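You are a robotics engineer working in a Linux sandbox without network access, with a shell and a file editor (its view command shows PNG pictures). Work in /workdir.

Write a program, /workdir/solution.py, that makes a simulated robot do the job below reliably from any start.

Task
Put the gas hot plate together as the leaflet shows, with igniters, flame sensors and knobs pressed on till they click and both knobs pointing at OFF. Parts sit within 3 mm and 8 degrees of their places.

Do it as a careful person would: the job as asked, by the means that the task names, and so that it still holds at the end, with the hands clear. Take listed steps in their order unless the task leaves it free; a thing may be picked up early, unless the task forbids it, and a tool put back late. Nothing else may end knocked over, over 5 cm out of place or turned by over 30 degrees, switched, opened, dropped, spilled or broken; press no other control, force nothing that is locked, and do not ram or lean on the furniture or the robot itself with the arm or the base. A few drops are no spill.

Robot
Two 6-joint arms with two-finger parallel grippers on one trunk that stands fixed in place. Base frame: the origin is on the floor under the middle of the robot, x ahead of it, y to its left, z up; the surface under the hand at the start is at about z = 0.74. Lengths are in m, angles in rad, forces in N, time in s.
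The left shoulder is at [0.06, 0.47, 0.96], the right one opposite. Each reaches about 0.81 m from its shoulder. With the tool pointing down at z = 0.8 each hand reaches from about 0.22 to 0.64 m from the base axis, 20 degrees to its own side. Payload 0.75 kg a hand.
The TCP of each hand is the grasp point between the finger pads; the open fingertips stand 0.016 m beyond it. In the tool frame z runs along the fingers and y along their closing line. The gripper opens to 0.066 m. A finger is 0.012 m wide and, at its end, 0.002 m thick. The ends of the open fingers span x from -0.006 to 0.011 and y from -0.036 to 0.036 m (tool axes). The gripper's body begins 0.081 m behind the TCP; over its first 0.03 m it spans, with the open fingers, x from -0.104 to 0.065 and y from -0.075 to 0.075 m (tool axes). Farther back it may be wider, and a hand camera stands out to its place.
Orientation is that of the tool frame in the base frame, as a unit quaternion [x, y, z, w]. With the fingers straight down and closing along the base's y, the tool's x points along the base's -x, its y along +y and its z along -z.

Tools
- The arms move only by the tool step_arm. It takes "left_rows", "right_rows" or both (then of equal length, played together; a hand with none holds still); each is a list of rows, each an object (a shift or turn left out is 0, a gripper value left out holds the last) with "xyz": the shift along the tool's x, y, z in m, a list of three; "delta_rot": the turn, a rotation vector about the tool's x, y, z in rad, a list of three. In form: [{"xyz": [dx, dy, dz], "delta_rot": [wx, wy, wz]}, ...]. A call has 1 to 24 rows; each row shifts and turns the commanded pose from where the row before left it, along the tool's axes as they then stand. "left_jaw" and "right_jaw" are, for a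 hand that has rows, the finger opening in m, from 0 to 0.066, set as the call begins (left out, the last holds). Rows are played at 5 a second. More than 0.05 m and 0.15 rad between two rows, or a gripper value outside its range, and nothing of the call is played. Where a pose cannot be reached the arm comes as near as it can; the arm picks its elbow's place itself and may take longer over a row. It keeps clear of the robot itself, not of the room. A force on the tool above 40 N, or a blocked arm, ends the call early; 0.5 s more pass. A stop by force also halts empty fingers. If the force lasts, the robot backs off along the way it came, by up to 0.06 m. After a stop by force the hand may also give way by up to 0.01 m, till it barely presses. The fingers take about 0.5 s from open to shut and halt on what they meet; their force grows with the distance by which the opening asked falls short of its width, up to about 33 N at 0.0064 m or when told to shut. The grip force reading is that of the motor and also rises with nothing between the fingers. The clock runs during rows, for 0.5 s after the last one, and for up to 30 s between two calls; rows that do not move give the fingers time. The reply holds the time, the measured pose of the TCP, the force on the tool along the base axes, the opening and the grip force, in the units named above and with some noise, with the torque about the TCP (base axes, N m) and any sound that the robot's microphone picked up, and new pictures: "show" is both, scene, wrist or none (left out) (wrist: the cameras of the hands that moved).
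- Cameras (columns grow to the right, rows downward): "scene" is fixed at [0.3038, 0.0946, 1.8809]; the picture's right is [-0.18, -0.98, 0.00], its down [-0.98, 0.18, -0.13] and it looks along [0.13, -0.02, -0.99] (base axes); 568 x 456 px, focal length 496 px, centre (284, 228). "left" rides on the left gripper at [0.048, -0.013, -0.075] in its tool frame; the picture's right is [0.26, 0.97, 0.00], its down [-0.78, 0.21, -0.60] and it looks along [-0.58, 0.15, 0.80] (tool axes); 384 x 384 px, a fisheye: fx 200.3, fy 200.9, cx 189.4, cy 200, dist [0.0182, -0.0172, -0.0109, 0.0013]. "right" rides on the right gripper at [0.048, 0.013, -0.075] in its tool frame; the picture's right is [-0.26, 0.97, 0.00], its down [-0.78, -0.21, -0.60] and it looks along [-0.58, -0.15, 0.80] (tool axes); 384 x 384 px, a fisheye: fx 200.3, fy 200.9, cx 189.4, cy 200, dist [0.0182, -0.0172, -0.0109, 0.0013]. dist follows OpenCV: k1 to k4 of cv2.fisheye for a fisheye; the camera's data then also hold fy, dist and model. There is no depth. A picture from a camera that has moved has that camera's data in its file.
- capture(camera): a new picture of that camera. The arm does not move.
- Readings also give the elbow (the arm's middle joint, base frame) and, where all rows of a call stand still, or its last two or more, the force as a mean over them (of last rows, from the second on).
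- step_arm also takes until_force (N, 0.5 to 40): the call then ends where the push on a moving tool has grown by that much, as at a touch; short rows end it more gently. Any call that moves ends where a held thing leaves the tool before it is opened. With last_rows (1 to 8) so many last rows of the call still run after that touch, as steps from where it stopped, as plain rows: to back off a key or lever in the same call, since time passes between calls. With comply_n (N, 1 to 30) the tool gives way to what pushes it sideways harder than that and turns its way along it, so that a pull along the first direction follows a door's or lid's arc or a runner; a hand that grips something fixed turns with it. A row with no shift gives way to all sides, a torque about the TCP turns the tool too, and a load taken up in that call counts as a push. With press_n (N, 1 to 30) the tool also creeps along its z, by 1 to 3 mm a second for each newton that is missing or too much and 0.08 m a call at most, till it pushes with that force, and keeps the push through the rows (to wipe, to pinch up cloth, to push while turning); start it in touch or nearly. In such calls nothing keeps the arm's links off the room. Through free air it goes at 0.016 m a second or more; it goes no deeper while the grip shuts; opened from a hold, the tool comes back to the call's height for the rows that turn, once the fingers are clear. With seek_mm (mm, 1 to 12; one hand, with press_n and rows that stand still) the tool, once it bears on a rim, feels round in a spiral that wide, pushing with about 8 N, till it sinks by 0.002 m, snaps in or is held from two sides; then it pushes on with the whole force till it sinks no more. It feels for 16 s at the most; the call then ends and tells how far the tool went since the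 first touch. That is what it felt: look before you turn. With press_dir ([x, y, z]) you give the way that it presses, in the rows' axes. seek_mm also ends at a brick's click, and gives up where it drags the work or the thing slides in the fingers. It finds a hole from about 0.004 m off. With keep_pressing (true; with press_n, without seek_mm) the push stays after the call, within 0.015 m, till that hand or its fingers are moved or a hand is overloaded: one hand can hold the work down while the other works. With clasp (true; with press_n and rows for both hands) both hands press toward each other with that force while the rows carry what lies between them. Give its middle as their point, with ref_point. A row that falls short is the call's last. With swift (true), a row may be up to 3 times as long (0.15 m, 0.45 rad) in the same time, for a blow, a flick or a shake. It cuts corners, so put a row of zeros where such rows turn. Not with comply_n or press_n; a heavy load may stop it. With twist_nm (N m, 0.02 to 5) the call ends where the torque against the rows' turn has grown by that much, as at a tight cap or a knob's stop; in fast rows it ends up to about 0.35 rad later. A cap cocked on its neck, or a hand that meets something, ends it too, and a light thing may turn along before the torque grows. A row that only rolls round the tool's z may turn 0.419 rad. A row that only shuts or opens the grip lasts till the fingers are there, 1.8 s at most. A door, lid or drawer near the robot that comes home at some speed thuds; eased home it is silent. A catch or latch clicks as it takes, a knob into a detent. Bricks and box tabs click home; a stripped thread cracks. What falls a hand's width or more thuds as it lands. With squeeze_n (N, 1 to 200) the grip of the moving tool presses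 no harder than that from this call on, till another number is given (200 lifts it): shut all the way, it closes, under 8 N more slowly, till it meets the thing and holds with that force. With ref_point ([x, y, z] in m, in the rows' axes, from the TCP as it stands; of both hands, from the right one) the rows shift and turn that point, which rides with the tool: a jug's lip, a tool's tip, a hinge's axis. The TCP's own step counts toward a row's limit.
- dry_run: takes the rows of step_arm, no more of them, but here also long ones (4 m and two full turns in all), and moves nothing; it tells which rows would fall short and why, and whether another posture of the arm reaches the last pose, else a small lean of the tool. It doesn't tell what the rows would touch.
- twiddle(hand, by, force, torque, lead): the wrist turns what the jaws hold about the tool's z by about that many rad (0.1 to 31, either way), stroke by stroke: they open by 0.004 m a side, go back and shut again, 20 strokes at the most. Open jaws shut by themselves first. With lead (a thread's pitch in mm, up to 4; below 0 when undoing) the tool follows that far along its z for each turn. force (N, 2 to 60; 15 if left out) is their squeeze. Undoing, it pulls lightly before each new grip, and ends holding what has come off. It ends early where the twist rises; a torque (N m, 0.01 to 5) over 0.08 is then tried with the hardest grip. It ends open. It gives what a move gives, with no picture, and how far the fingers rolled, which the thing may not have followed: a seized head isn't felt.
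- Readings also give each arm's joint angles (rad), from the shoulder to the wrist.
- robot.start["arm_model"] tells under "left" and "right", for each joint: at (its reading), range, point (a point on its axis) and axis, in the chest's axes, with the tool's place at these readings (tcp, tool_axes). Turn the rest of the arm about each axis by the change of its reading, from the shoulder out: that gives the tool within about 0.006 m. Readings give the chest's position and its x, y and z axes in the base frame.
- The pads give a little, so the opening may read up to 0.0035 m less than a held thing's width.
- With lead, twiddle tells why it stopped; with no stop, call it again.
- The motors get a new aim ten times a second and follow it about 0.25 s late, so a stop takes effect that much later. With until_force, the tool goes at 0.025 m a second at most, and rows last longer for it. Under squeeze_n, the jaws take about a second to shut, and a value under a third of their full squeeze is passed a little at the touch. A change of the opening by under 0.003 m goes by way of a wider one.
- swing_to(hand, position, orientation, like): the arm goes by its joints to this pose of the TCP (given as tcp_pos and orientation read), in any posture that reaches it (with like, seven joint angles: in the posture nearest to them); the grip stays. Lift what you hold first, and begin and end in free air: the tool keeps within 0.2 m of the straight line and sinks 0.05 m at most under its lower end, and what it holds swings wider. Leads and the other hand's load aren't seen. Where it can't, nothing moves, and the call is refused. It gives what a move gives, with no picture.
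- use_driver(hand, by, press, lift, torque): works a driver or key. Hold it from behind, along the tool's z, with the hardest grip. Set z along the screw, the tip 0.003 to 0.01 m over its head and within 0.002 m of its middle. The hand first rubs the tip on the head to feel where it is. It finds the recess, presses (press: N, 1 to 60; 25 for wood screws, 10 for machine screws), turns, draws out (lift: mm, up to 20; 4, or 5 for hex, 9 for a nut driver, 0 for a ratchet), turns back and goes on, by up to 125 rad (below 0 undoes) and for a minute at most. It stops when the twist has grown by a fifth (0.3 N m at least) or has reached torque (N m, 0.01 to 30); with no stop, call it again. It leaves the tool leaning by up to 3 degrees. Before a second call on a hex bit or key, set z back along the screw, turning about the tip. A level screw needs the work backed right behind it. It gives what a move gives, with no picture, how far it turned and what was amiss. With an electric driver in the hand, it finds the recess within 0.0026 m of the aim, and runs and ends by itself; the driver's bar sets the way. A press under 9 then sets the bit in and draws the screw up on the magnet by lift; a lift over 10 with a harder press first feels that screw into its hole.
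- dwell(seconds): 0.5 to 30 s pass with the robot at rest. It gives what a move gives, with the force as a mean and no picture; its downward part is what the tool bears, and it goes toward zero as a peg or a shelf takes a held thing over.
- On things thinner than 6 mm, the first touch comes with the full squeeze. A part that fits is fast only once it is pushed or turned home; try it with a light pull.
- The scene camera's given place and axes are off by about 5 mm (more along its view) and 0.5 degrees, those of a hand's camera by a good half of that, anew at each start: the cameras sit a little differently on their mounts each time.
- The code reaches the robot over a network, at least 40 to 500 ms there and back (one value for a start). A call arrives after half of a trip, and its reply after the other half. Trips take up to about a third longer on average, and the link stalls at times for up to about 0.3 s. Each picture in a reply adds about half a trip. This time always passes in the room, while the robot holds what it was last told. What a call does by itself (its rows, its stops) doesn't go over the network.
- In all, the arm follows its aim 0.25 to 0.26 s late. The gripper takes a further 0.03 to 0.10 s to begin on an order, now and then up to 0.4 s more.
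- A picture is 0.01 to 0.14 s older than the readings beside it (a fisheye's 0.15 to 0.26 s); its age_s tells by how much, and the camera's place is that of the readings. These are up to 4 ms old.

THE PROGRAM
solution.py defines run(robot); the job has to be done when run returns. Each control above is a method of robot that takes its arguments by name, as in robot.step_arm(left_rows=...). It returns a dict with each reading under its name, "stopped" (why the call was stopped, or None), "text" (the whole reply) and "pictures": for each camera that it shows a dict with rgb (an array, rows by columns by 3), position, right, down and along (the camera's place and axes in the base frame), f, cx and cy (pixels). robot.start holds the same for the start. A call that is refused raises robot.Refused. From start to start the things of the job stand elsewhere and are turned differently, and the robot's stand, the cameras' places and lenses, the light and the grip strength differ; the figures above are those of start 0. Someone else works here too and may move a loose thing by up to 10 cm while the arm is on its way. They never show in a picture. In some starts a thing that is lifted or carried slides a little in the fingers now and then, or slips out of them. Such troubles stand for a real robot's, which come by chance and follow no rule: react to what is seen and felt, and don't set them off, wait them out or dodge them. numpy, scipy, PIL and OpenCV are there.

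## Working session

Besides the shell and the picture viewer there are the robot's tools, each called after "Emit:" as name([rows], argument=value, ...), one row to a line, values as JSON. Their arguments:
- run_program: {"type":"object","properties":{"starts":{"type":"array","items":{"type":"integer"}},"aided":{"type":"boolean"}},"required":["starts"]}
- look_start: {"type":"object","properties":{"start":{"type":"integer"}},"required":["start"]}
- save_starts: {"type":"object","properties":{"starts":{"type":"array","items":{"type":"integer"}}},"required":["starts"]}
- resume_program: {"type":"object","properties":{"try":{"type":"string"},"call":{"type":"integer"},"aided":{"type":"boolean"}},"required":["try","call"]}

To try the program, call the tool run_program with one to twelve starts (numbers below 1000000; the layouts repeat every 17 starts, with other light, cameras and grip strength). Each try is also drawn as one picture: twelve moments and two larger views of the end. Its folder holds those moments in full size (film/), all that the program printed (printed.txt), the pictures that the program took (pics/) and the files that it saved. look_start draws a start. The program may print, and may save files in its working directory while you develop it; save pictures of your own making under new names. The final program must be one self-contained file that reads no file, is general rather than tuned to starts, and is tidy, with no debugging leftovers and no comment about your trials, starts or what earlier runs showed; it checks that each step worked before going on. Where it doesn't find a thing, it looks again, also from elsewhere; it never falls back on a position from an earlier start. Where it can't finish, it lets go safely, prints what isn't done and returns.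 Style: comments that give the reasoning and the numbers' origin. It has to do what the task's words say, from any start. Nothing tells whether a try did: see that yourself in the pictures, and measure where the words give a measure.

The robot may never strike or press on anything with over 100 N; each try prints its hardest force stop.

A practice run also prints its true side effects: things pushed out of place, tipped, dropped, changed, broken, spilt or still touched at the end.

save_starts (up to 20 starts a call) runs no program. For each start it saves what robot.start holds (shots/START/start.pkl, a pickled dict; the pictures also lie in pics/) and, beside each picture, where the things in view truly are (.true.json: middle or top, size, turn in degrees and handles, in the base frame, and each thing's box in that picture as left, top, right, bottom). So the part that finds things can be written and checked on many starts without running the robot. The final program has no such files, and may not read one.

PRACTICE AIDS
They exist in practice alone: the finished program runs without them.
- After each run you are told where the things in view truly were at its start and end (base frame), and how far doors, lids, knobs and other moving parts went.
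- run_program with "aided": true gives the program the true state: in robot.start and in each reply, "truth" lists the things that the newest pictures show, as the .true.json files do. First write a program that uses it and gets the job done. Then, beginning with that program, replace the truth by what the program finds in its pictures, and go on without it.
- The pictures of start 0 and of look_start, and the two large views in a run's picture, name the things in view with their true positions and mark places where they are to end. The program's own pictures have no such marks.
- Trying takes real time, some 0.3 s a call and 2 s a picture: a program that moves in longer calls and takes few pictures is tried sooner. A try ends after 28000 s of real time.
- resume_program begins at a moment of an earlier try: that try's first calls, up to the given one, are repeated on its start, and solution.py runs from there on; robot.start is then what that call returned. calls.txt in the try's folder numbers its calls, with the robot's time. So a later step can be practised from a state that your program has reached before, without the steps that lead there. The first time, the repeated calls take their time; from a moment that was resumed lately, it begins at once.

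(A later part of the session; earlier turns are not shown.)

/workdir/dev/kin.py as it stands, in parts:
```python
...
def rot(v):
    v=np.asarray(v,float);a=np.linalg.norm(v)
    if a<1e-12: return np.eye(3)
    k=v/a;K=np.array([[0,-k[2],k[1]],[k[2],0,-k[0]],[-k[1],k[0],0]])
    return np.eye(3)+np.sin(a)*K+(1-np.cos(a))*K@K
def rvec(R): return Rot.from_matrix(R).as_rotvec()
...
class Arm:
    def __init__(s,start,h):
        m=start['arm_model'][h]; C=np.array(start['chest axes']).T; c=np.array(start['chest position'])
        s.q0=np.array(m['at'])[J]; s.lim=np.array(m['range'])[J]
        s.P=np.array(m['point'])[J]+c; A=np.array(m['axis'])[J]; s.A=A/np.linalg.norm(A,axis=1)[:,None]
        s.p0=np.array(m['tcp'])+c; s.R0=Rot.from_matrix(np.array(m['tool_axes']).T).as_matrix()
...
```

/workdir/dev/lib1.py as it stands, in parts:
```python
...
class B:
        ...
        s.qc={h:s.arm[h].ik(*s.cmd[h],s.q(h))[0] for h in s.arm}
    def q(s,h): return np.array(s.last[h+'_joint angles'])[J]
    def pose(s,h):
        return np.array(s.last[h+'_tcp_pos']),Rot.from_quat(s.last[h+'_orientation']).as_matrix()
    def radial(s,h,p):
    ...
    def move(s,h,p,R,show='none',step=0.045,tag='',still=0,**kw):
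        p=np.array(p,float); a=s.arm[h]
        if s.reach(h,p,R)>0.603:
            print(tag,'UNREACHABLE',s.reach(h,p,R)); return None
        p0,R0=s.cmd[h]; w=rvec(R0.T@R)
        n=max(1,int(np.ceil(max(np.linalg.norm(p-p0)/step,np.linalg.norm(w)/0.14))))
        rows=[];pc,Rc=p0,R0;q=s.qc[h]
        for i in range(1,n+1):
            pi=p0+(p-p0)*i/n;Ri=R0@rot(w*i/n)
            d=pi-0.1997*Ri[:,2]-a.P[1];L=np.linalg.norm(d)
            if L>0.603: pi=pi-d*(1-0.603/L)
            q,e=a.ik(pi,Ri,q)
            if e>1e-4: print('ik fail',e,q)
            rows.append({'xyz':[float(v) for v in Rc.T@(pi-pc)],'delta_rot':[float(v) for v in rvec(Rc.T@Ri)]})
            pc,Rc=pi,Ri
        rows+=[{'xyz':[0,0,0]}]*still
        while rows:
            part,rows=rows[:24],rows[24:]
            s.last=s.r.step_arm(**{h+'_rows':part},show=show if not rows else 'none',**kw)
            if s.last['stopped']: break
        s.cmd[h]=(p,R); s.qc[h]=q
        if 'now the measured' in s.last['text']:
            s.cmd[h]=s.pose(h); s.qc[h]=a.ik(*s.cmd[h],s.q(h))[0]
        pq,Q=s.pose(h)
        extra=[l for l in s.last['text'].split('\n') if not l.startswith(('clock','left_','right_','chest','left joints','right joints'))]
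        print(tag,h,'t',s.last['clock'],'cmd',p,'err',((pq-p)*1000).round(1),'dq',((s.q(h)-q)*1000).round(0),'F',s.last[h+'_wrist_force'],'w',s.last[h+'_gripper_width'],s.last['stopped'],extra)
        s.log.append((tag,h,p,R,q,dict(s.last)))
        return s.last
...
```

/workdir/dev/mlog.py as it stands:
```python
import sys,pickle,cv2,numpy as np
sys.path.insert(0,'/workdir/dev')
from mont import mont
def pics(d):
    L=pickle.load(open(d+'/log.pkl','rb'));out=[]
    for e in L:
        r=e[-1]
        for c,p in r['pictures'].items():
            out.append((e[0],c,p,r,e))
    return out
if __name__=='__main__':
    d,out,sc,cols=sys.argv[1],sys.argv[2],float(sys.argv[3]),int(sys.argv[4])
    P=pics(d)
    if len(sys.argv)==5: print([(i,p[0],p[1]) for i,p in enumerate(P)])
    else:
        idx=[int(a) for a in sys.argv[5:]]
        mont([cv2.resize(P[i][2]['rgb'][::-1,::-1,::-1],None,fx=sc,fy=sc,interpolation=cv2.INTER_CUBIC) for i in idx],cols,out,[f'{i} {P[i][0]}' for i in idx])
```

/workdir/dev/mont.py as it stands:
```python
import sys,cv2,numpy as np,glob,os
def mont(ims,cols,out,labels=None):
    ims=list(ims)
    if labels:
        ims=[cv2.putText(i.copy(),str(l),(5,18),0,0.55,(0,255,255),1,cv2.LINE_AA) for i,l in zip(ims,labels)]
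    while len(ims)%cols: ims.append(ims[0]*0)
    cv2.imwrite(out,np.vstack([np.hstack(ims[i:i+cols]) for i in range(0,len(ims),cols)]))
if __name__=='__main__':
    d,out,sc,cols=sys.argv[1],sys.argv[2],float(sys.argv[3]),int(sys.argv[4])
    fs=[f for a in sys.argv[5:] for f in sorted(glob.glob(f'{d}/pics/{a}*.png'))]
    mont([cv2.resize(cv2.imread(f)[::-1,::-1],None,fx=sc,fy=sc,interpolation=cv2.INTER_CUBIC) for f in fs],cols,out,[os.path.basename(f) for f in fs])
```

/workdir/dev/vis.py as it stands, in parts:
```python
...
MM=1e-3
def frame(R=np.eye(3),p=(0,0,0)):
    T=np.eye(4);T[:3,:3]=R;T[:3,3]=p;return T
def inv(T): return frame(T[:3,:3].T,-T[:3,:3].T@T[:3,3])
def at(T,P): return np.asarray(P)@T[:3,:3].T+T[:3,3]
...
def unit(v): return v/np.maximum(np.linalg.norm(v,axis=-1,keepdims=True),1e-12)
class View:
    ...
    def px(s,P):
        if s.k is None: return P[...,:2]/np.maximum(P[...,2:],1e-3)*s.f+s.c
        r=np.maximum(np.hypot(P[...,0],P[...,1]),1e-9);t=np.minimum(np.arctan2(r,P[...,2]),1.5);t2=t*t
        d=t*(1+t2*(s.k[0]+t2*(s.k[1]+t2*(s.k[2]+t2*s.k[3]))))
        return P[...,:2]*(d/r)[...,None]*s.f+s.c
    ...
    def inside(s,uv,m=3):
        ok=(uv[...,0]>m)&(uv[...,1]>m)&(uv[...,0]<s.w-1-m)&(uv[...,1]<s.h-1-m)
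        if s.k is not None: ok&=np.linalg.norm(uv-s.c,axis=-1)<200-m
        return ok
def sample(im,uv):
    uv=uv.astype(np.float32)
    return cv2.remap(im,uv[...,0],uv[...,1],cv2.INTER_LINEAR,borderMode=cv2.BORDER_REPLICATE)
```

```bash
cd /workdir; cat >> dev/vis.py <<'E'
Z=np.array([0.,0,1])
class Lathe:
    """profile (r,z) in mm runs from the bottom outward, up and inward; rims: indices of circles to use; walls: indices of segments whose sides are used."""
    def __init__(s,profile,rims=(),walls=(),at=(0,0)):
        s.p=np.array(profile,float)*MM;s.rims=rims;s.walls=walls;s.c=np.array([at[0],at[1],0.])*MM
        d=unit(np.diff(s.p,axis=0));s.n=np.c_[d[:,1],-d[:,0]]
    def edges(s,eye,gap):
        out=[];e=eye-s.c
        for i in s.rims:
            r,z=s.p[i];n=unit(s.n[max(i-1,0)]+s.n[min(i,len(s.n)-1)])
            a=np.linspace(0,2*np.pi,int(np.clip(2*np.pi*r/gap,12,120)),endpoint=False)
            u=np.c_[np.cos(a),np.sin(a),0*a]
            out.append((s.c+r*u+z*Z,np.cross(Z,u),n[0]*u+n[1]*Z,np.full(len(a),i)))
        for i in s.walls:
            (r0,z0),(r1,z1)=s.p[i:i+2];nr,nz=s.n[i]
            c=(r0-nz*(e[2]-z0)/nr)/max(np.hypot(e[0],e[1]),1e-9)
            if abs(c)<1:
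                k=max(2,int(np.hypot(r1-r0,z1-z0)/gap));t=((np.arange(k)+0.5)/k)[:,None]
                for a in np.arctan2(e[1],e[0])+np.array([-1,1])*np.arccos(c):
                    u=np.array([np.cos(a),np.sin(a),0]);d=(r1-r0)*u+(z1-z0)*Z
                    out.append((s.c+r0*u+z0*Z+t*d,np.tile(unit(d),(k,1)),np.tile(nr*u+nz*Z,(k,1)),np.full(k,50+i)))
        return out
    def hides(s,P,eye):
        p=(P-s.c)[:,None];d=(eye-P)[:,None];r0,z0=s.p[:-1].T;dr,dz=np.diff(s.p,axis=0).T
        dz=np.where(np.abs(dz)<1e-6,1e-6,dz);dd=np.where(np.abs(d[...,2])<1e-7,1e-7,d[...,2])
        t0=(z0-p[...,2])/dd;t1=dz/dd
        x0=p[...,:2]+t0[...,None]*d[...,:2];x1=t1[...,None]*d[...,:2]
        a=(x1*x1).sum(-1)-dr*dr;b=(x0*x1).sum(-1)-r0*dr;c=(x0*x0).sum(-1)-r0*r0
        q=b*b-a*c;hit=np.zeros(q.shape,bool);a=np.where(np.abs(a)<1e-14,1e-14,a)
        for sg in (-1,1):
            u=(-b+sg*np.sqrt(np.maximum(q,0)))/a;t=t0+u*t1
            hit|=(q>=0)&(u>=0)&(u<=1)&(t>0)&(t<1)
        return hit.any(1)
class Box:
    def __init__(s,lo,hi,yaw=0,use='tbv'):
        lo,hi=np.array(lo)*MM,np.array(hi)*MM
        s.R=rot(Z*np.radians(yaw));s.m=(lo+hi)/2;s.h=(hi-lo)/2;s.use=use
    def edges(s,eye,gap):
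        out=[];I=np.eye(3)
        for k in range(3):
            i,j=[a for a in range(3) if a!=k];n=int(np.clip(2*s.h[k]/gap,2,90));t=((np.arange(n)+0.5)/n*2-1)[:,None]
            for si in (-1,1):
                for sj in (-1,1):
                    if ('v' if k==2 else 'bt'[sj>0]) in s.use:
                        o=si*I[i]+sj*I[j]
                        out.append(((s.m+o*s.h+t*s.h[k]*I[k])@s.R.T,np.tile(s.R[:,k],(n,1)),np.tile(s.R@unit(o),(n,1)),np.full(n,k*4+(si>0)*2+(sj>0))))
        return out
    def hides(s,P,eye):
        p=P@s.R-s.m;d=(eye-P)@s.R;d=np.where(np.abs(d)<1e-9,1e-9,d)
        a,b=(-s.h-p)/d,(s.h-p)/d
        return np.maximum(np.minimum(a,b).max(1),0)<np.minimum(np.maximum(a,b).min(1),1)
def outline(view,Tc,shape,T,gap=3.0,others=()):
    """visible edge points of a shape (own frame), tangents, outward normals, ids"""
    eye=at(inv(T),Tc[:3,3]);E=[]
    for k,b in enumerate(shape):
        c=b.c if isinstance(b,Lathe) else b.R@b.m
        for e in b.edges(eye,gap*np.linalg.norm(eye-c)/view.f[0]): E.append(e[:3]+(e[3]+100*k,))
    P,Tn,N,ID=[np.concatenate(a) for a in zip(*E)]
    uv=view.px(at(inv(Tc)@T,P));ok=view.inside(uv)
    if getattr(view,'mask',None) is not None:
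        i=np.clip(np.rint(uv).astype(int),0,[view.w-1,view.h-1]);ok&=~view.mask[i[:,1],i[:,0]]
    P,Tn,N,ID=P[ok],Tn[ok],N[ok],ID[ok]
    Q=P+0.15*MM*N;ok=np.ones(len(P),bool)
    for b in shape: ok&=~b.hides(Q,eye)
    for sh,To in others:
        e=at(inv(To),Tc[:3,3]);Qo=at(inv(To)@T,Q)
        for b in sh: ok&=~b.hides(Qo,e)
    return P[ok],Tn[ok],N[ok],ID[ok]
def find_edges(view,A,P,Tn,span):
    """A: shape->camera. returns pixel, normal, offset of the best edge, its strength"""
    uv=view.px(at(A,P));t=unit(view.px(at(A,P+1e-5*Tn))-uv);n=np.c_[t[:,1],-t[:,0]]
    s=np.arange(-span-1,span+1.01,0.5);g=0;h=0
    for k in (-1,0,1):
        q=uv[:,None]+s[None,:,None]*n[:,None]+k*t[:,None]
        gx,gy=sample(view.gx,q),sample(view.gy,q)
        g=g+gx*n[:,None,:1]+gy*n[:,None,1:];h=h+gx*t[:,None,:1]+gy*t[:,None,1:]
    g=np.linalg.norm(g,axis=-1)/3;h=np.linalg.norm(h,axis=-1)/3
    peak=(g[:,1:-1]>=g[:,:-2])&(g[:,1:-1]>g[:,2:])&(g[:,1:-1]>1.5*h[:,1:-1])
    sc=np.where(peak,np.sqrt(g[:,1:-1])*np.exp(-0.5*(s[1:-1]/(0.7*span))**2),0)
    i=sc.argmax(1)+1;k=np.arange(len(P));a,b,c=g[k,i-1],g[k,i],g[k,i+1]
    off=s[i]+0.25*np.clip((a-c)/np.minimum(a-2*b+c,-1e-6),-1,1)
    return uv,n,off,np.where(sc.max(1)>0,b,0)
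def align(views,things,T,sigma,spans=(8,5,3,2,2),pivot=None,gap=3.0,T0=None):
    """views: list of (view,Tc); things: list of (shape, pose in the moving frame)"""
    T0=T if T0 is None else T0
    W=np.diag(1/np.asarray(sigma,float)**2)
    for span in spans:
        M=[]
        for view,Tc in views:
            for shape,Ts in things:
                P,Tn,N,ID=outline(view,Tc,shape,T@Ts,gap,[(s,T@t) for s,t in things if s is not shape])
                if len(P):
                    uv,n,off,g=find_edges(view,inv(Tc)@T@Ts,P,Tn,span)
                    M.append((view,inv(Tc),at(Ts,P),uv+n*off[:,None],n,g*g/(g*g+16)))
        if not M: return T,0,W
        for it in range(3):
            c=T[:3,3] if pivot is None else at(T@inv(T0),pivot);c0=T0[:3,3] if pivot is None else pivot
            H=W.copy();b=-W@np.r_[c-c0,rvec(T[:3,:3]@T0[:3,:3].T)];good=tot=0
            for view,A,P,uv,n,w in M:
                X=at(T,P);u=view.px(at(A,X));e=((uv-u)*n).sum(1)
                G=np.stack([((view.px(at(A,X+1e-5*a))-u)*n).sum(1)/1e-5 for a in np.eye(3)],1)
                Jm=np.c_[G,np.cross(X-c,G)];ww=w/(1+(e/(0.3*span))**2)**2
                H+=Jm.T@(Jm*ww[:,None]);b+=Jm.T@(ww*e);good+=(w*(np.abs(e)<1)).sum();tot+=len(e)
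            x=np.linalg.solve(H,b);Q=rot(x[3:]);T=frame(Q,c+x[:3]-Q@c)@T
    return T,good/tot,H
def draw(view,Tc,things,sc=3,im=None,col=(0,0,255),gap=3.0):
    if im is None: im=cv2.resize(view.rgb[:,:,::-1],None,fx=sc,fy=sc,interpolation=cv2.INTER_CUBIC)
    for shape,T in things:
        P=outline(view,Tc,shape,T,gap,[(s,t) for s,t in things if s is not shape])[0]
        for u in view.px(at(inv(Tc)@T,P)): cv2.circle(im,tuple(np.rint(((u+.5)*sc-.5)*16).astype(int)),12,col,-1,cv2.LINE_AA,4)
    return im
# fingers: convex pieces (x, y off the jaw, z) in mm
FINGER=[np.array([(9,0,16),(-1,0,16),(9,1.5,16),(-1,1.5,16),(23.5,4,-42),(25,17.5,-43),(-21,5,-59),(-21,24,-59),(-6,21.5,-38)]),
        np.array([(x,y,z) for y in (5,24) for x,z in ((23,-42),(30,-49),(31.5,-55),(30,-60),(24,-75),(-21,-59),(-12,-75))])]
def finger_mask(view,M,w,grow=3):
    m=np.zeros((view.h,view.w),np.uint8);t=np.linspace(0,1,7)[:,None,None,None]
    for sg in (-1,1):
        for F in FINGER:
            V=(F*MM+[0,w/2,0])*[1,sg,1];Q=(V[:,None]*t+V[None]*(1-t)).reshape(-1,3)
            cv2.fillConvexPoly(m,cv2.convexHull(np.rint(view.px(at(inv(M),Q))).astype(np.int32)),1)
    m[372:]=1
    return cv2.dilate(m,cv2.getStructuringElement(cv2.MORPH_ELLIPSE,(2*grow+1,)*2))>0
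def hand_view(pic,r,h):
    v=View(pic);v.tool=frame(Rot.from_quat(r[h+'_orientation']).as_matrix(),r[h+'_tcp_pos'])
    v.M=inv(v.tool)@v.T;v.jaw=r[h+'_gripper_width'];v.q=np.array(r[h+'_joint angles'])[[0,1,3,4,5,6]]
    v.mask=finger_mask(v,v.M,v.jaw,6);return v
E
cat > dev/shapes.py <<'E'
from vis import *
G=dict(bx=13.3,by=95.3,R=42.,zd=5.,Rn=18.,zn=18.,riL=13.5,riS=10.,pr=34.,prS=34.,pinr=1.5,zp=13.,sx=-71.,sy=30.,wr=6.5,wz=1.5,sr=3.,sz=14.,hx=95.,hy=180.,hz=-54.,zi=7.,e=1.0)
def case_shape(g=G):
    S=[Box((-g['hx']+g['e'],-g['hy']+g['e'],g['hz']),(g['hx']-g['e'],g['hy']-g['e'],-0.0),use='t')]
    for sg,ri,pr in ((1,g['riL'],g['pr']),(-1,g['riS'],g['prS'])):
        S.append(Lathe([(g['R'],0),(g['R'],g['zd']),(g['Rn'],g['zd']),(g['Rn'],g['zn']),(ri,g['zn']),(ri,g['zi']),(0,g['zi'])],rims=(0,1,3,4),walls=(0,2),at=(g['bx'],sg*g['by'])))
        for k in (-1,1): S.append(Lathe([(g['pinr'],g['zd']),(g['pinr'],g['zp']),(0,g['zp'])],rims=(1,),walls=(0,),at=(g['bx']+k*pr,sg*g['by'])))
        S.append(Lathe([(g['wr'],0),(g['wr'],g['wz']),(g['sr'],g['wz']),(g['sr'],g['sz']),(0,g['sz'])],rims=(0,1,3),walls=(2,),at=(g['sx'],sg*g['sy'])))
    return S
E
cat > tmp/t.py <<'E'
import sys;sys.path.insert(0,'dev')
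from mlog import *
from shapes import *
import time
np.set_printoptions(precision=2, suppress=True, linewidth=160)
P=pics('runs/004_start4')
C=frame(p=(0.505,0.01,0.812));S=case_shape()
ims=[]
for i in (7,9,12,14):
    v=hand_view(P[i][2],P[i][3],P[i][1])
    t=time.time()
    T,q,H=align([(v,v.T)],[(S,np.eye(4))],C,[.01]*3+[.05]*3,spans=(16,12,8,5,3,2,2),pivot=v.T[:3,3])
    Tc=C@inv(T)@v.T
    print(i,q,(Tc[:3,3]-v.T[:3,3])*1000,np.degrees(rvec(Tc[:3,:3]@v.T[:3,:3].T)),time.time()-t)
    im=draw(v,Tc,[(S,C)],sc=2.5)
    ims.append(im[::-1,::-1])
mont(ims,2,'tmp/a.png')
E
python3 tmp/t.py
```

```text
7 0.5155749357101217 [8.99 1.83 4.28] [-2.44  1.91 -1.04] 0.08617424964904785
9 0.2669180774439259 [-1.06  1.86 -0.34] [-2.26 -0.87 -1.31] 0.08319616317749023
12 0.7016318416329712 [-1.04  2.78  6.79] [-3.93 -1.36  0.79] 0.08295416831970215
14 0.4491043824837675 [-3.37 -0.94 -3.31] [-1.39 -3.04  0.15] 0.08372998237609863
```

View /workdir/tmp/a.png

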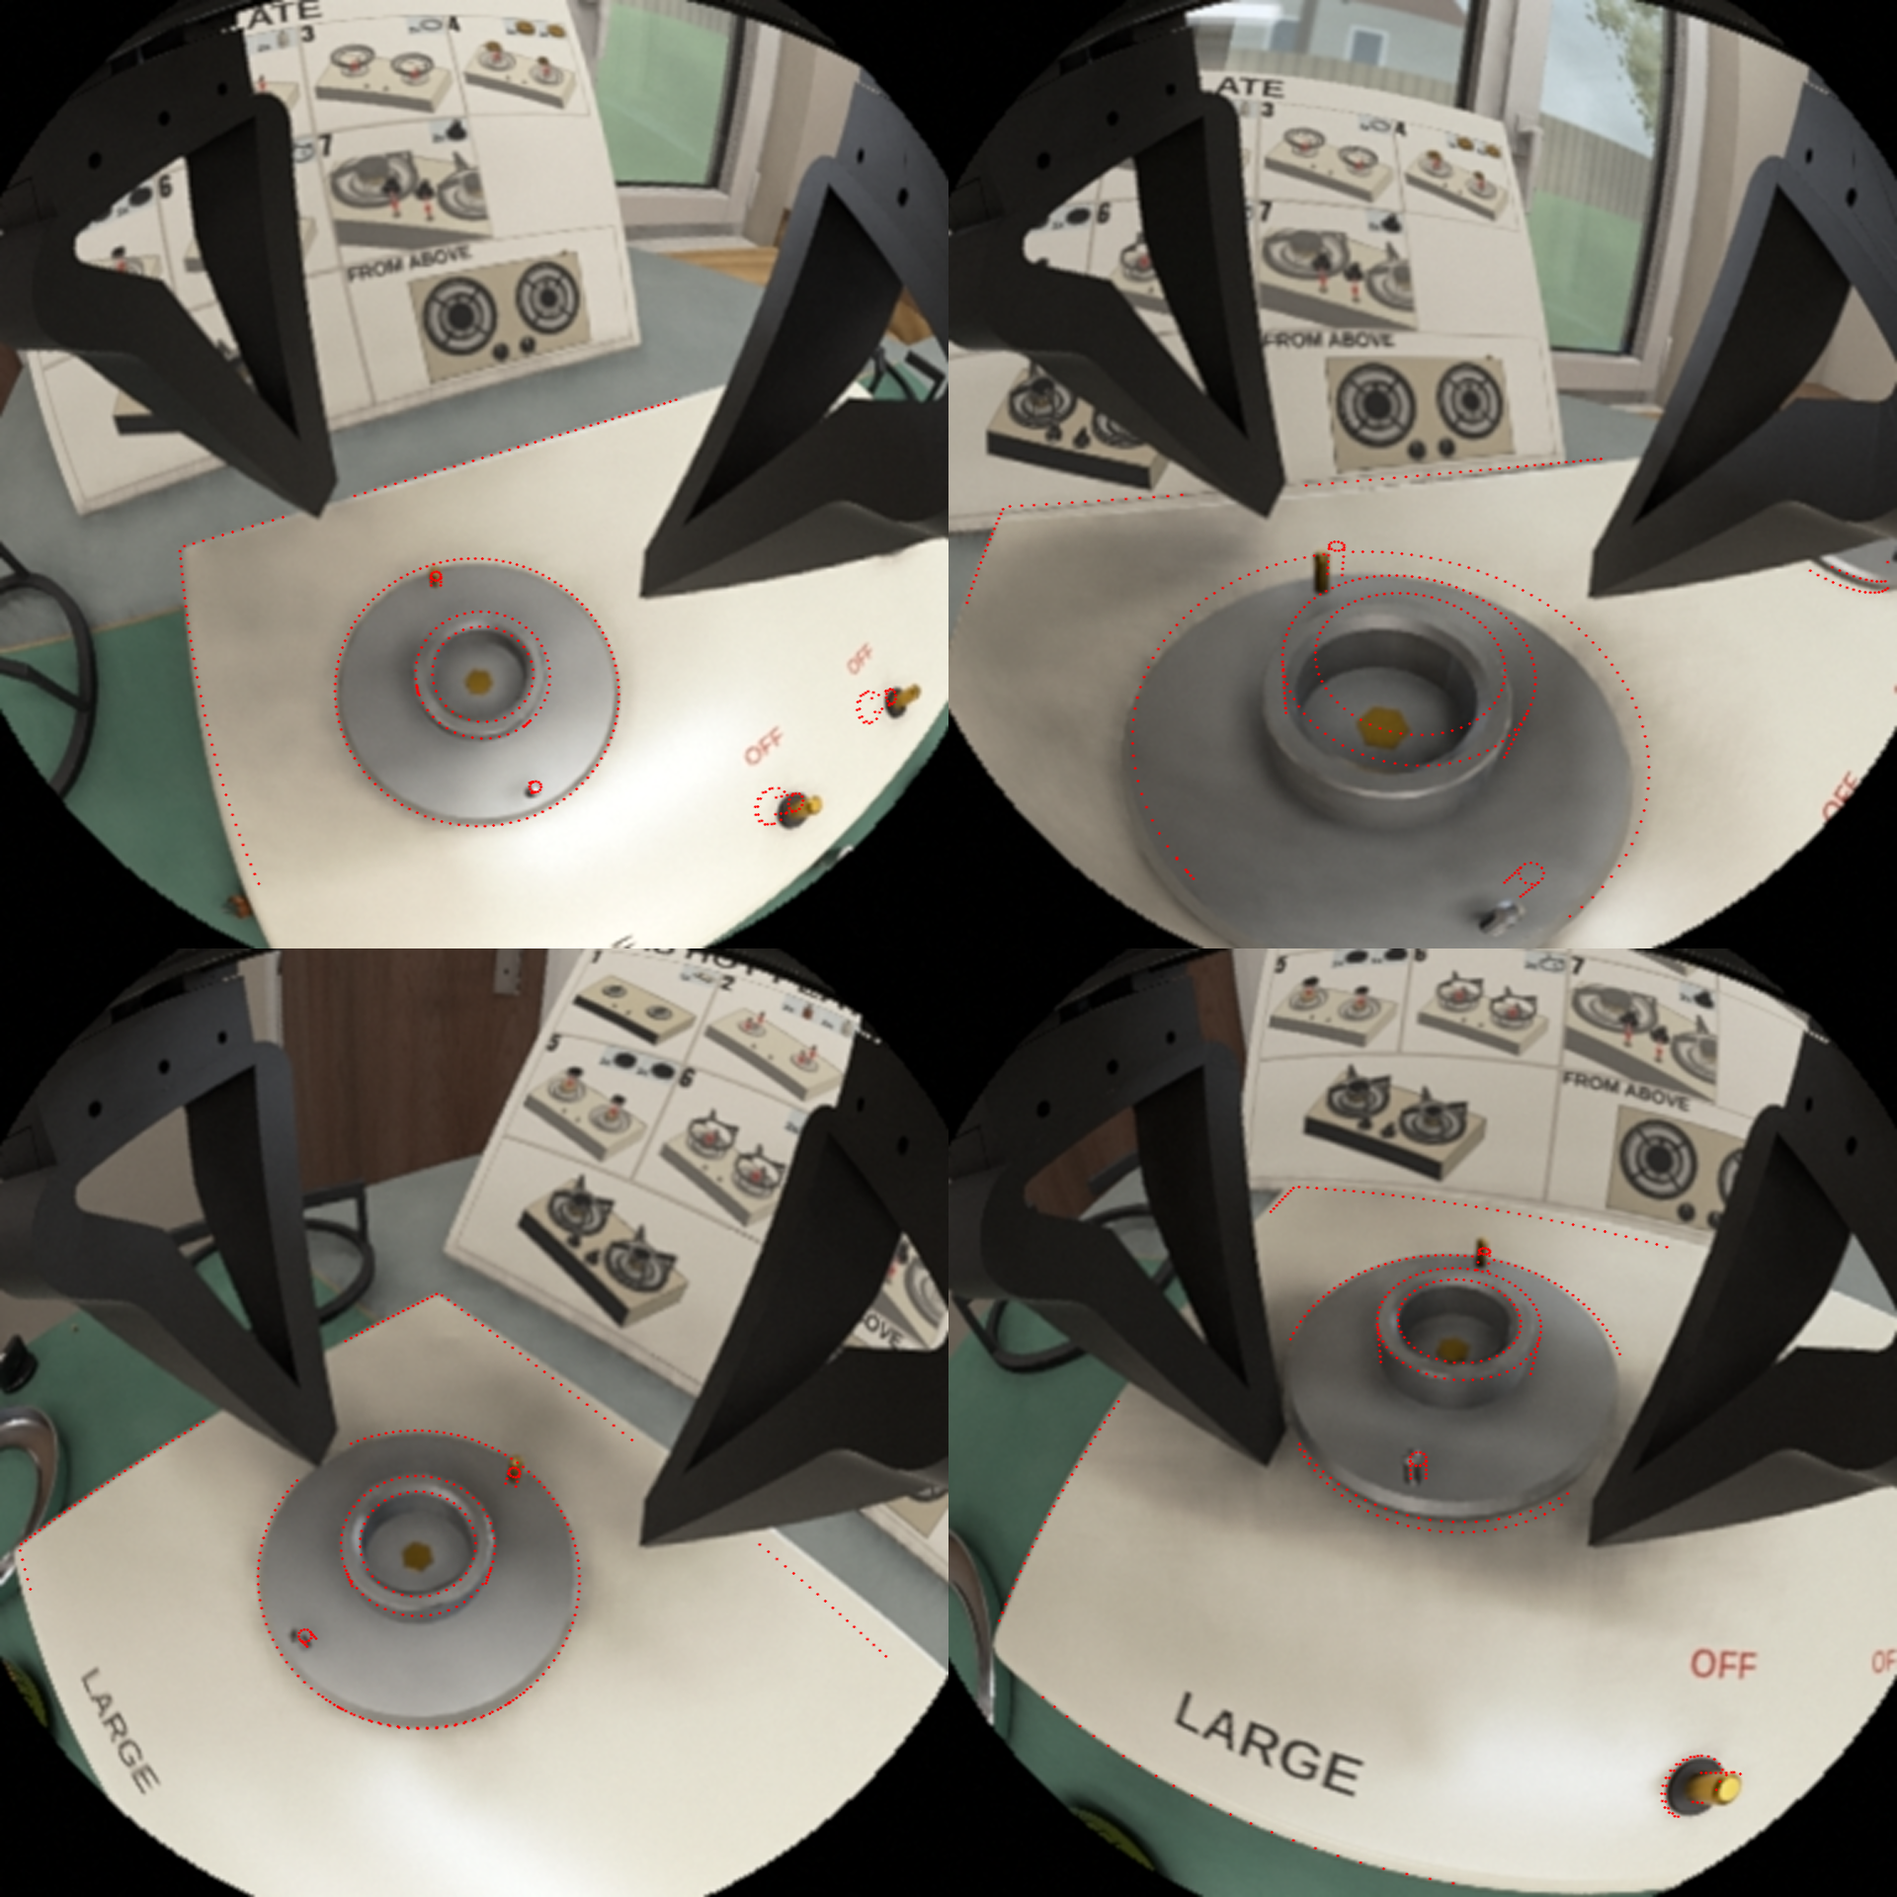

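```bash
cd /workdir; cat > dev/vis.py <<'E'
import cv2, numpy as np
from kin import rot, rvec, Rot
MM=1e-3
Z=np.array([0.,0,1])
def frame(R=np.eye(3),p=(0,0,0)):
    T=np.eye(4);T[:3,:3]=R;T[:3,3]=p;return T
def inv(T): return frame(T[:3,:3].T,-T[:3,:3].T@T[:3,3])
def at(T,P): return np.asarray(P)@T[:3,:3].T+T[:3,3]
def twist(x): return frame(rot(x[3:6]),x[:3])
def about(x,c):
    Q=rot(x[3:6]);return frame(Q,c+x[:3]-Q@c)
def unit(v): return v/np.maximum(np.linalg.norm(v,axis=-1,keepdims=True),1e-12)
ANY,DARK,LIGHT,GREEN,BRASS,COPPER=range(6)
TONES=np.array([[0,0,0],[-.33,-.33,-.33],[.33,.33,.33],[-1,1,0],[.5,.3,-.8],[1,-1,0]],np.float32)
class View:
    def __init__(s,pic):
        s.pic=pic;s.mask=None
        s.T=frame(Rot.from_matrix(np.array([pic['right'],pic['down'],pic['along']]).T).as_matrix(),pic['position'])
        s.f=np.array([pic['f'],pic.get('fy',pic['f'])]);s.c=np.array([pic['cx'],pic['cy']])-0.5
        s.k=np.array(pic['dist']) if pic.get('model')=='fisheye' else None
        s.rgb=pic['rgb'];s.h,s.w=s.rgb.shape[:2];s._g={}
    def grad(s,blur):
        if blur not in s._g:
            im=cv2.GaussianBlur(s.rgb.astype(np.float32),(0,0),blur);k=np.hypot(blur,0.9)*1.25
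            s._g[blur]=(cv2.Sobel(im,-1,1,0,ksize=1)*k,cv2.Sobel(im,-1,0,1,ksize=1)*k,im)
        return s._g[blur]
    def px(s,P):
        if s.k is None: return P[...,:2]/np.maximum(P[...,2:],1e-3)*s.f+s.c
        r=np.maximum(np.hypot(P[...,0],P[...,1]),1e-9);t=np.minimum(np.arctan2(r,P[...,2]),1.5);t2=t*t
        d=t*(1+t2*(s.k[0]+t2*(s.k[1]+t2*(s.k[2]+t2*s.k[3]))))
        return P[...,:2]*(d/r)[...,None]*s.f+s.c
    def ray(s,uv):
        m=(np.asarray(uv,float)-s.c)/s.f
        if s.k is None: return unit(np.concatenate([m,np.ones_like(m[...,:1])],-1))
        d=np.maximum(np.linalg.norm(m,axis=-1),1e-9);t=d.copy()
        for _ in range(8):
            t2=t*t;t=np.minimum(d/(1+t2*(s.k[0]+t2*(s.k[1]+t2*(s.k[2]+t2*s.k[3])))),1.5)
        return np.concatenate([m*(np.sin(t)/d)[...,None],np.cos(t)[...,None]],-1)
    def inside(s,uv,m=3):
        ok=(uv[...,0]>m)&(uv[...,1]>m)&(uv[...,0]<s.w-1-m)&(uv[...,1]<s.h-1-m)
        if s.k is not None: ok&=np.linalg.norm(uv-s.c,axis=-1)<212-m
        if s.mask is not None:
            i=np.clip(np.rint(uv).astype(int),0,[s.w-1,s.h-1]);ok&=~s.mask[i[...,1],i[...,0]]
        return ok
def sample(im,uv):
    uv=uv.astype(np.float32)
    return cv2.remap(im,uv[...,0],uv[...,1],cv2.INTER_LINEAR,borderMode=cv2.BORDER_REPLICATE)
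class Lathe:
    """profile (r,z) in mm runs from the bottom outward, up and inward.
    rims: circles that count where they are the outline; creases: circles that always count; walls: segments whose sides count."""
    def __init__(s,profile,tone=ANY,rims=None,walls=None,creases=(),at=(0,0),axis=np.eye(3)):
        s.p=np.array(profile,float)*MM;s.c=np.array([at[0],at[1],0.])*MM;s.tone=tone;s.creases=creases
        d=unit(np.diff(s.p,axis=0));s.n=np.c_[d[:,1],-d[:,0]]
        s.rims=range(1,len(s.p)-1) if rims is None else rims
        s.walls=[i for i in range(len(s.n)) if s.n[i,0]>0.1] if walls is None else walls
    def edges(s,eye,gap):
        out=[];e=eye-s.c
        for i in sorted({*s.rims,*s.creases}):
            r,z=s.p[i];n0,n1=s.n[i-1],s.n[i];n=unit(n0+n1)
            a=np.linspace(0,2*np.pi,int(np.clip(2*np.pi*r/gap,12,160)),endpoint=False)
            u=np.c_[np.cos(a),np.sin(a),0*a];w=np.c_[u@e-r,e[2]-z+0*a]
            sil=((w@n0>0)!=(w@n1>0))&(i in s.rims);k=sil|(i in s.creases);u=u[k]
            out.append((s.c+r*u+z*Z,np.cross(Z,u),n[0]*u+n[1]*Z,np.where(sil[k],s.tone,ANY),np.full(len(u),i)))
        for i in s.walls:
            (r0,z0),(r1,z1)=s.p[i:i+2];nr,nz=s.n[i]
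            c=(r0-nz*(e[2]-z0)/nr)/max(np.hypot(e[0],e[1]),1e-9)
            if abs(c)<1:
                k=max(1,int(np.hypot(r1-r0,z1-z0)*np.hypot(e[0],e[1])/np.linalg.norm(e)/gap+.5));t=((np.arange(k)+0.5)/k)[:,None]
                for a in np.arctan2(e[1],e[0])+np.array([-1,1])*np.arccos(c):
                    u=np.array([np.cos(a),np.sin(a),0]);d=(r1-r0)*u+(z1-z0)*Z
                    out.append((s.c+r0*u+z0*Z+t*d,np.tile(unit(d),(k,1)),np.tile(nr*u+nz*Z,(k,1)),np.full(k,s.tone),np.full(k,50+i)))
        return out
    def hides(s,P,eye):
        p=(P-s.c)[:,None];d=(eye-P)[:,None];r0,z0=s.p[:-1].T;dr,dz=np.diff(s.p,axis=0).T
        dz=np.where(np.abs(dz)<1e-6,1e-6,dz);dd=np.where(np.abs(d[...,2])<1e-7,1e-7,d[...,2])
        t0=(z0-p[...,2])/dd;t1=dz/dd
        x0=p[...,:2]+t0[...,None]*d[...,:2];x1=t1[...,None]*d[...,:2]
        a=(x1*x1).sum(-1)-dr*dr;b=(x0*x1).sum(-1)-r0*dr;c=(x0*x0).sum(-1)-r0*r0
        q=b*b-a*c;hit=np.zeros(q.shape,bool);a=np.where(np.abs(a)<1e-14,1e-14,a)
        for sg in (-1,1):
            u=(-b+sg*np.sqrt(np.maximum(q,0)))/a;t=t0+u*t1
            hit|=(q>=0)&(u>=0)&(u<=1)&(t>0)&(t<1)
        return hit.any(1)
class Box:
    def __init__(s,lo,hi,tone=ANY,yaw=0,use='tbv',creases=''):
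        lo,hi=np.array(lo)*MM,np.array(hi)*MM
        s.R=rot(Z*np.radians(yaw));s.m=(lo+hi)/2;s.h=(hi-lo)/2;s.use=use;s.tone=tone;s.creases=creases;s.c=s.R@s.m
    def edges(s,eye,gap):
        out=[];I=np.eye(3);e=eye@s.R-s.m
        for k in range(3):
            i,j=[a for a in range(3) if a!=k];n=int(np.clip(2*s.h[k]/gap,2,100));t=((np.arange(n)+0.5)/n*2-1)[:,None]
            for si in (-1,1):
                for sj in (-1,1):
                    kind='v' if k==2 else 'bt'[sj>0]
                    if kind in s.creases or kind in s.use and (si*e[i]>s.h[i])!=(sj*e[j]>s.h[j]):
                        o=si*I[i]+sj*I[j];N=si*I[i] if kind in s.creases and k<2 else unit(o)
                        out.append(((s.m+o*s.h+t*s.h[k]*I[k])@s.R.T,np.tile(s.R[:,k],(n,1)),np.tile(s.R@unit(N+0.01*o),(n,1)),np.full(n,s.tone),np.full(n,k*4+(si>0)*2+(sj>0))))
        return out
    def hides(s,P,eye):
        p=P@s.R-s.m;d=(eye-P)@s.R;d=np.where(np.abs(d)<1e-9,1e-9,d)
        a,b=(-s.h-p)/d,(s.h-p)/d
        return np.maximum(np.minimum(a,b).max(1),0)<np.minimum(np.maximum(a,b).min(1),1)
class Edges:
    """the visible edge points of some things in one view, in the frame T"""
    def __init__(s,view,Tc,things,T,hide=(),gap=3.0):
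        s.view=view;s.A=inv(Tc);E=[]
        for m,(shape,Ts) in enumerate(things):
            eye=at(inv(T@Ts),Tc[:3,3])
            for k,b in enumerate(shape):
                for P,Tn,N,tone,ID in b.edges(eye,gap*np.linalg.norm(eye-b.c)/view.f[0]):
                    E.append((at(Ts,P),Tn@Ts[:3,:3].T,N@Ts[:3,:3].T,tone,ID+100*k+10000*m))
        P,Tn,N,tone,ID=[np.concatenate(a) for a in zip(*E)]
        A=s.A@T;uv=view.px(at(A,P));k=np.flatnonzero(view.inside(uv));s.all=len(P)
        for shape,To in [(sh,T@t) for sh,t in things]+list(hide):
            eye=at(inv(To),Tc[:3,3]);B=inv(To)@T
            for b in shape:
                if len(k): k=k[~b.hides(at(B,P[k]+0.15*MM*N[k]),eye)]
        s.P,s.tone,s.id,s.uv=P[k],tone[k],ID[k],uv[k]
        t=unit(view.px(at(A,s.P+1e-5*Tn[k]))-s.uv);n=np.c_[t[:,1],-t[:,0]]
        s.n=n*np.where(((view.px(at(A,s.P+1e-5*N[k]))-s.uv)*n).sum(1)<0,-1,1)[:,None];s.t=t
    def contrast(s,q,blur):
        gx,gy,_=s.view.grad(blur);gx,gy=sample(gx,q),sample(gy,q)
        g=gx*s.n[:,None,:1]+gy*s.n[:,None,1:];h=gx*s.t[:,None,:1]+gy*s.t[:,None,1:]
        w=TONES[s.tone][:,None];a=(s.tone==ANY)[:,None]
        return np.where(a,np.linalg.norm(g,axis=-1)*.58,-(g*w).sum(-1)),np.where(a,np.linalg.norm(h,axis=-1)*.58,np.abs((h*w).sum(-1)))
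    def jac(s,T,c):
        X=at(T,s.P);u=s.view.px(at(s.A,X))
        G=np.stack([(s.view.px(at(s.A,X+1e-5*a))-u)/1e-5 for a in np.eye(3)],-1)
        return u,np.concatenate([G,np.cross((X-c)[:,None],G)],-1)
    def measure(s,span):
        d=np.arange(-span-1,span+1.01,0.5);q=s.uv[:,None]+d[None,:,None]*s.n[:,None]
        g,h=np.mean([s.contrast(q+k*s.t[:,None],0.7) for k in (-.8,.8)],0)
        m=g[:,1:-1];peak=(m>=g[:,:-2])&(m>g[:,2:])&(m>1.3*h[:,1:-1])
        sc=np.where(peak,np.sqrt(np.maximum(m,0))*np.exp(-0.5*(d[1:-1]/(0.7*span))**2),0)
        i=sc.argmax(1)+1;k=np.arange(len(i));a,b,c=g[k,i-1],g[k,i],g[k,i+1]
        s.off=d[i]+0.25*np.clip((a-c)/np.minimum(a-2*b+c,-1e-6),-1,1)
        s.hit=s.uv+s.n*s.off[:,None];b=np.where(sc.max(1)>0,b,0);s.g=b;s.w=b*b/(b*b+100)
def edges_of(views,things,T,hide=(),gap=3.0):
    return [e for e in (Edges(v,Tc,things,T,hide,gap) for v,Tc in views) if len(e.P)]
def search(views,things,T,cov,pivot=None,hide=(),blurs=(4,3,2,1.2),n=500,gap=5.0):
    rng=np.random.default_rng(0);c=T[:3,3] if pivot is None else pivot
    E=edges_of(views,things,T,hide,gap)
    if not E: return T
    UJ=[e.jac(T,c) for e in E];mean=np.zeros(6);C=cov;W=np.linalg.inv(cov);best=mean[None]
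    for blur in np.repeat(blurs,2):
        X=np.vstack([best,mean+rng.standard_normal((n,6))@np.linalg.cholesky(C+1e-3*cov).T])
        sc=-0.5*((X@W)*X).sum(1)
        for e,(u,Jm) in zip(E,UJ):
            g,h=e.contrast(u[:,None]+(Jm@X.T).transpose(0,2,1),blur);g=np.maximum(g-0.7*h,0)
            sc=sc+(g/(g+20)).sum(0)
        best=X[np.argsort(-sc)[:n//20]];mean=best.mean(0);C=1.3*np.cov(best.T)
    return about(best[0],c)@T
def align(views,things,T,cov,spans=(4,3,2,1.5),pivot=None,hide=(),gap=3.0,T0=None):
    T0=T if T0 is None else T0;W=np.linalg.inv(cov);c0=T0[:3,3] if pivot is None else pivot;H=W;q=0
    for span in spans:
        E=edges_of(views,things,T,hide,gap)
        if not E: return T,0,W
        for e in E: e.measure(span)
        for it in range(3):
            c=at(T@inv(T0),c0);H=W.copy();b=-W@np.r_[c-c0,rvec(T[:3,:3]@T0[:3,:3].T)];good=0
            for e in E:
                u,Jm=e.jac(T,c);r=((e.hit-u)*e.n).sum(1);Jm=np.einsum('ij,ijk->ik',e.n,Jm)
                w=e.w/(1+(r/(0.45*span))**2)**2
                H+=Jm.T@(Jm*w[:,None]);b+=Jm.T@(w*r);good+=(e.w*(np.abs(r)<1.2)).sum()
            T=about(np.linalg.solve(H,b),c)@T
        q=good/sum(len(e.P) for e in E)
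    return T,q,H
def cov6(p,r): return np.diag(np.r_[np.broadcast_to(p,3)*MM,np.radians(np.broadcast_to(r,3))]**2)
def draw(view,Tc,things,sc=3,im=None,col=(0,0,255),gap=3.0,hide=()):
    if im is None: im=cv2.resize(view.rgb[:,:,::-1],None,fx=sc,fy=sc,interpolation=cv2.INTER_CUBIC)
    for u in Edges(view,Tc,things,np.eye(4),hide,gap).uv: cv2.circle(im,tuple(np.rint(((u+.5)*sc-.5)*16).astype(int)),12,col,-1,cv2.LINE_AA,4)
    return im
FINGER=[np.array([(9,0,16),(-1,0,16),(9,1.5,16),(-1,1.5,16),(23.5,4,-42),(25,17.5,-43),(-21,5,-59),(-21,24,-59),(-6,21.5,-38)]),
        np.array([(x,y,z) for y in (5,24) for x,z in ((23,-42),(30,-49),(31.5,-55),(30,-60),(24,-75),(-21,-59),(-12,-75))])]
def finger_mask(view,M,w,grow=3):
    m=np.zeros((view.h,view.w),np.uint8);t=np.linspace(0,1,7)[:,None,None,None]
    for sg in (-1,1):
        for F in FINGER:
            V=(F*MM+[0,w/2,0])*[1,sg,1];Q=(V[:,None]*t+V[None]*(1-t)).reshape(-1,3)
            cv2.fillConvexPoly(m,cv2.convexHull(np.rint(view.px(at(inv(M),Q))).astype(np.int32)),1)
    m[372:]=1
    return cv2.dilate(m,cv2.getStructuringElement(cv2.MORPH_ELLIPSE,(2*grow+1,)*2))>0
def hand_view(pic,r,h):
    v=View(pic);v.tool=frame(Rot.from_quat(r[h+'_orientation']).as_matrix(),r[h+'_tcp_pos']);v.hand=h
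    v.M=inv(v.tool)@v.T;v.jaw=r[h+'_gripper_width'];v.q=np.array(r[h+'_joint angles'])[[0,1,3,4,5,6]]
    v.mask=finger_mask(v,v.M,v.jaw,6);return v
E
cat > dev/shapes.py <<'E'
from vis import *
G=dict(bx=13.,by=95.,R=42.,zd=4.,Rn=18.,zn=18.,riL=13.5,riS=10.,pr=34.,pinr=1.5,zp=13.,sx=-71.,sy=30.,wr=6.,wz=1.5,sr=3.,sz=14.,hx=95.,hy=180.,hz=-54.,zi=6.,jr=3.6,lip=3.,ez=-0.7,zb=-60.,mx=163.,my=423.,ox=-55.,oy=0.)
def case_shape(g=G):
    S=[Box((-g['hx'],-g['hy'],-g['lip']),(g['hx'],g['hy'],g['ez']),LIGHT,use='t'),Box((-g['hx']+.5,-g['hy']+.5,g['hz']),(g['hx']-.5,g['hy']-.5,-g['lip']),use='')]
    for sg,ri in ((1,g['riL']),(-1,g['riS'])):
        c=(g['bx'],sg*g['by'])
        S.append(Lathe([(0,0),(g['R'],0),(g['R'],g['zd']),(0,g['zd'])],DARK,at=c))
        S.append(Lathe([(0,0),(g['Rn'],0),(g['Rn'],g['zn']),(ri,g['zn']),(ri,g['zi']-1),(0,g['zi']-1)],rims=(),walls=(),at=c))
        S.append(Lathe([(0,0),(g['jr'],g['zi']-1),(g['jr'],g['zi']),(0,g['zi'])],BRASS,at=c,walls=()))
        S.append(Lathe([(0,g['zd']),(g['pinr'],g['zd']),(g['pinr'],g['zp']),(0,g['zp'])],BRASS,at=(g['bx']+g['pr'],sg*g['by'])))
        S.append(Lathe([(0,0),(g['wr'],0),(g['wr'],g['wz']),(0,g['wz'])],DARK,at=(g['sx'],sg*g['sy'])))
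        S.append(Lathe([(0,g['wz']),(g['sr'],g['wz']),(g['sr'],g['sz']),(0,g['sz'])],BRASS,at=(g['sx'],sg*g['sy'])))
    return S
def board_shape(g=G):
    return [Box((g['ox']-g['mx'],g['oy']-g['my'],g['zb']-0.1),(g['ox']+g['mx'],g['oy']+g['my'],g['zb']),GREEN,use='',creases='t')]
E
cat > tmp/t.py <<'E'
import sys;sys.path.insert(0,'dev')
from mlog import *
from shapes import *
import time
np.set_printoptions(precision=2, suppress=True, linewidth=160)
P=pics('runs/004_start4')
C=frame(p=(0.505,0.01,0.812));S=case_shape()+board_shape()
ims=[]
for i in (7,9,12,14,1,6,8,10,11,13):
    v=hand_view(P[i][2],P[i][3],P[i][1])
    t=time.time();th=[(S,np.eye(4))];pv=v.T[:3,3]
    T=search([(v,v.T)],th,C,cov6(6,2.5),pv)
    T,q,H=align([(v,v.T)],th,T,cov6(6,2.5),pivot=pv,T0=C)
    Tc=C@inv(T)@v.T
    print(i,q,(Tc[:3,3]-v.T[:3,3])*1000,np.degrees(rvec(Tc[:3,:3]@v.T[:3,:3].T)),time.time()-t)
    im=draw(v,Tc,[(S,C)],sc=2.2)
    ims.append(im[::-1,::-1])
mont(ims[:4],2,'tmp/a.png')
E
python3 tmp/t.py
```

```text
7 0.6432319752787533 [-2.82 -5.   -2.19] [-0.68 -2.13  0.18] 0.35247182846069336
9 0.6198599725245453 [-0.25 -3.16  2.66] [-1.03 -1.43 -2.05] 0.2577860355377197
12 0.6558609990482611 [-4.02 -2.19 -1.21] [-1.04 -2.19 -0.24] 0.2854807376861572
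14 0.5366573375003696 [-1.66 -1.08 -3.76] [-1.31 -1.54  0.46] 0.2385709285736084
1 0.841974393557648 [-3.16 -0.56 -3.05] [-0.69 -2.33  0.03] 0.21299362182617188
6 0.7374855560269753 [-4.19 -4.76 -2.12] [-0.67 -2.53  0.1 ] 0.2675144672393799
8 0.5290145674202168 [ 1.54 -5.71 -0.17] [-0.36 -1.05 -0.36] 0.21205544471740723
10 0.5902773648344551 [ 0.44 -8.66 -1.81] [ 0.58 -1.32  0.32] 0.2140810489654541
11 0.6029445056604343 [-2.65 -6.77 -1.49] [-0.26 -1.83  0.73] 0.3021738529205322
13 0.6392760368246537 [-4.35 -6.02 -2.04] [-0.53 -2.26  0.37] 0.3712959289550781
```

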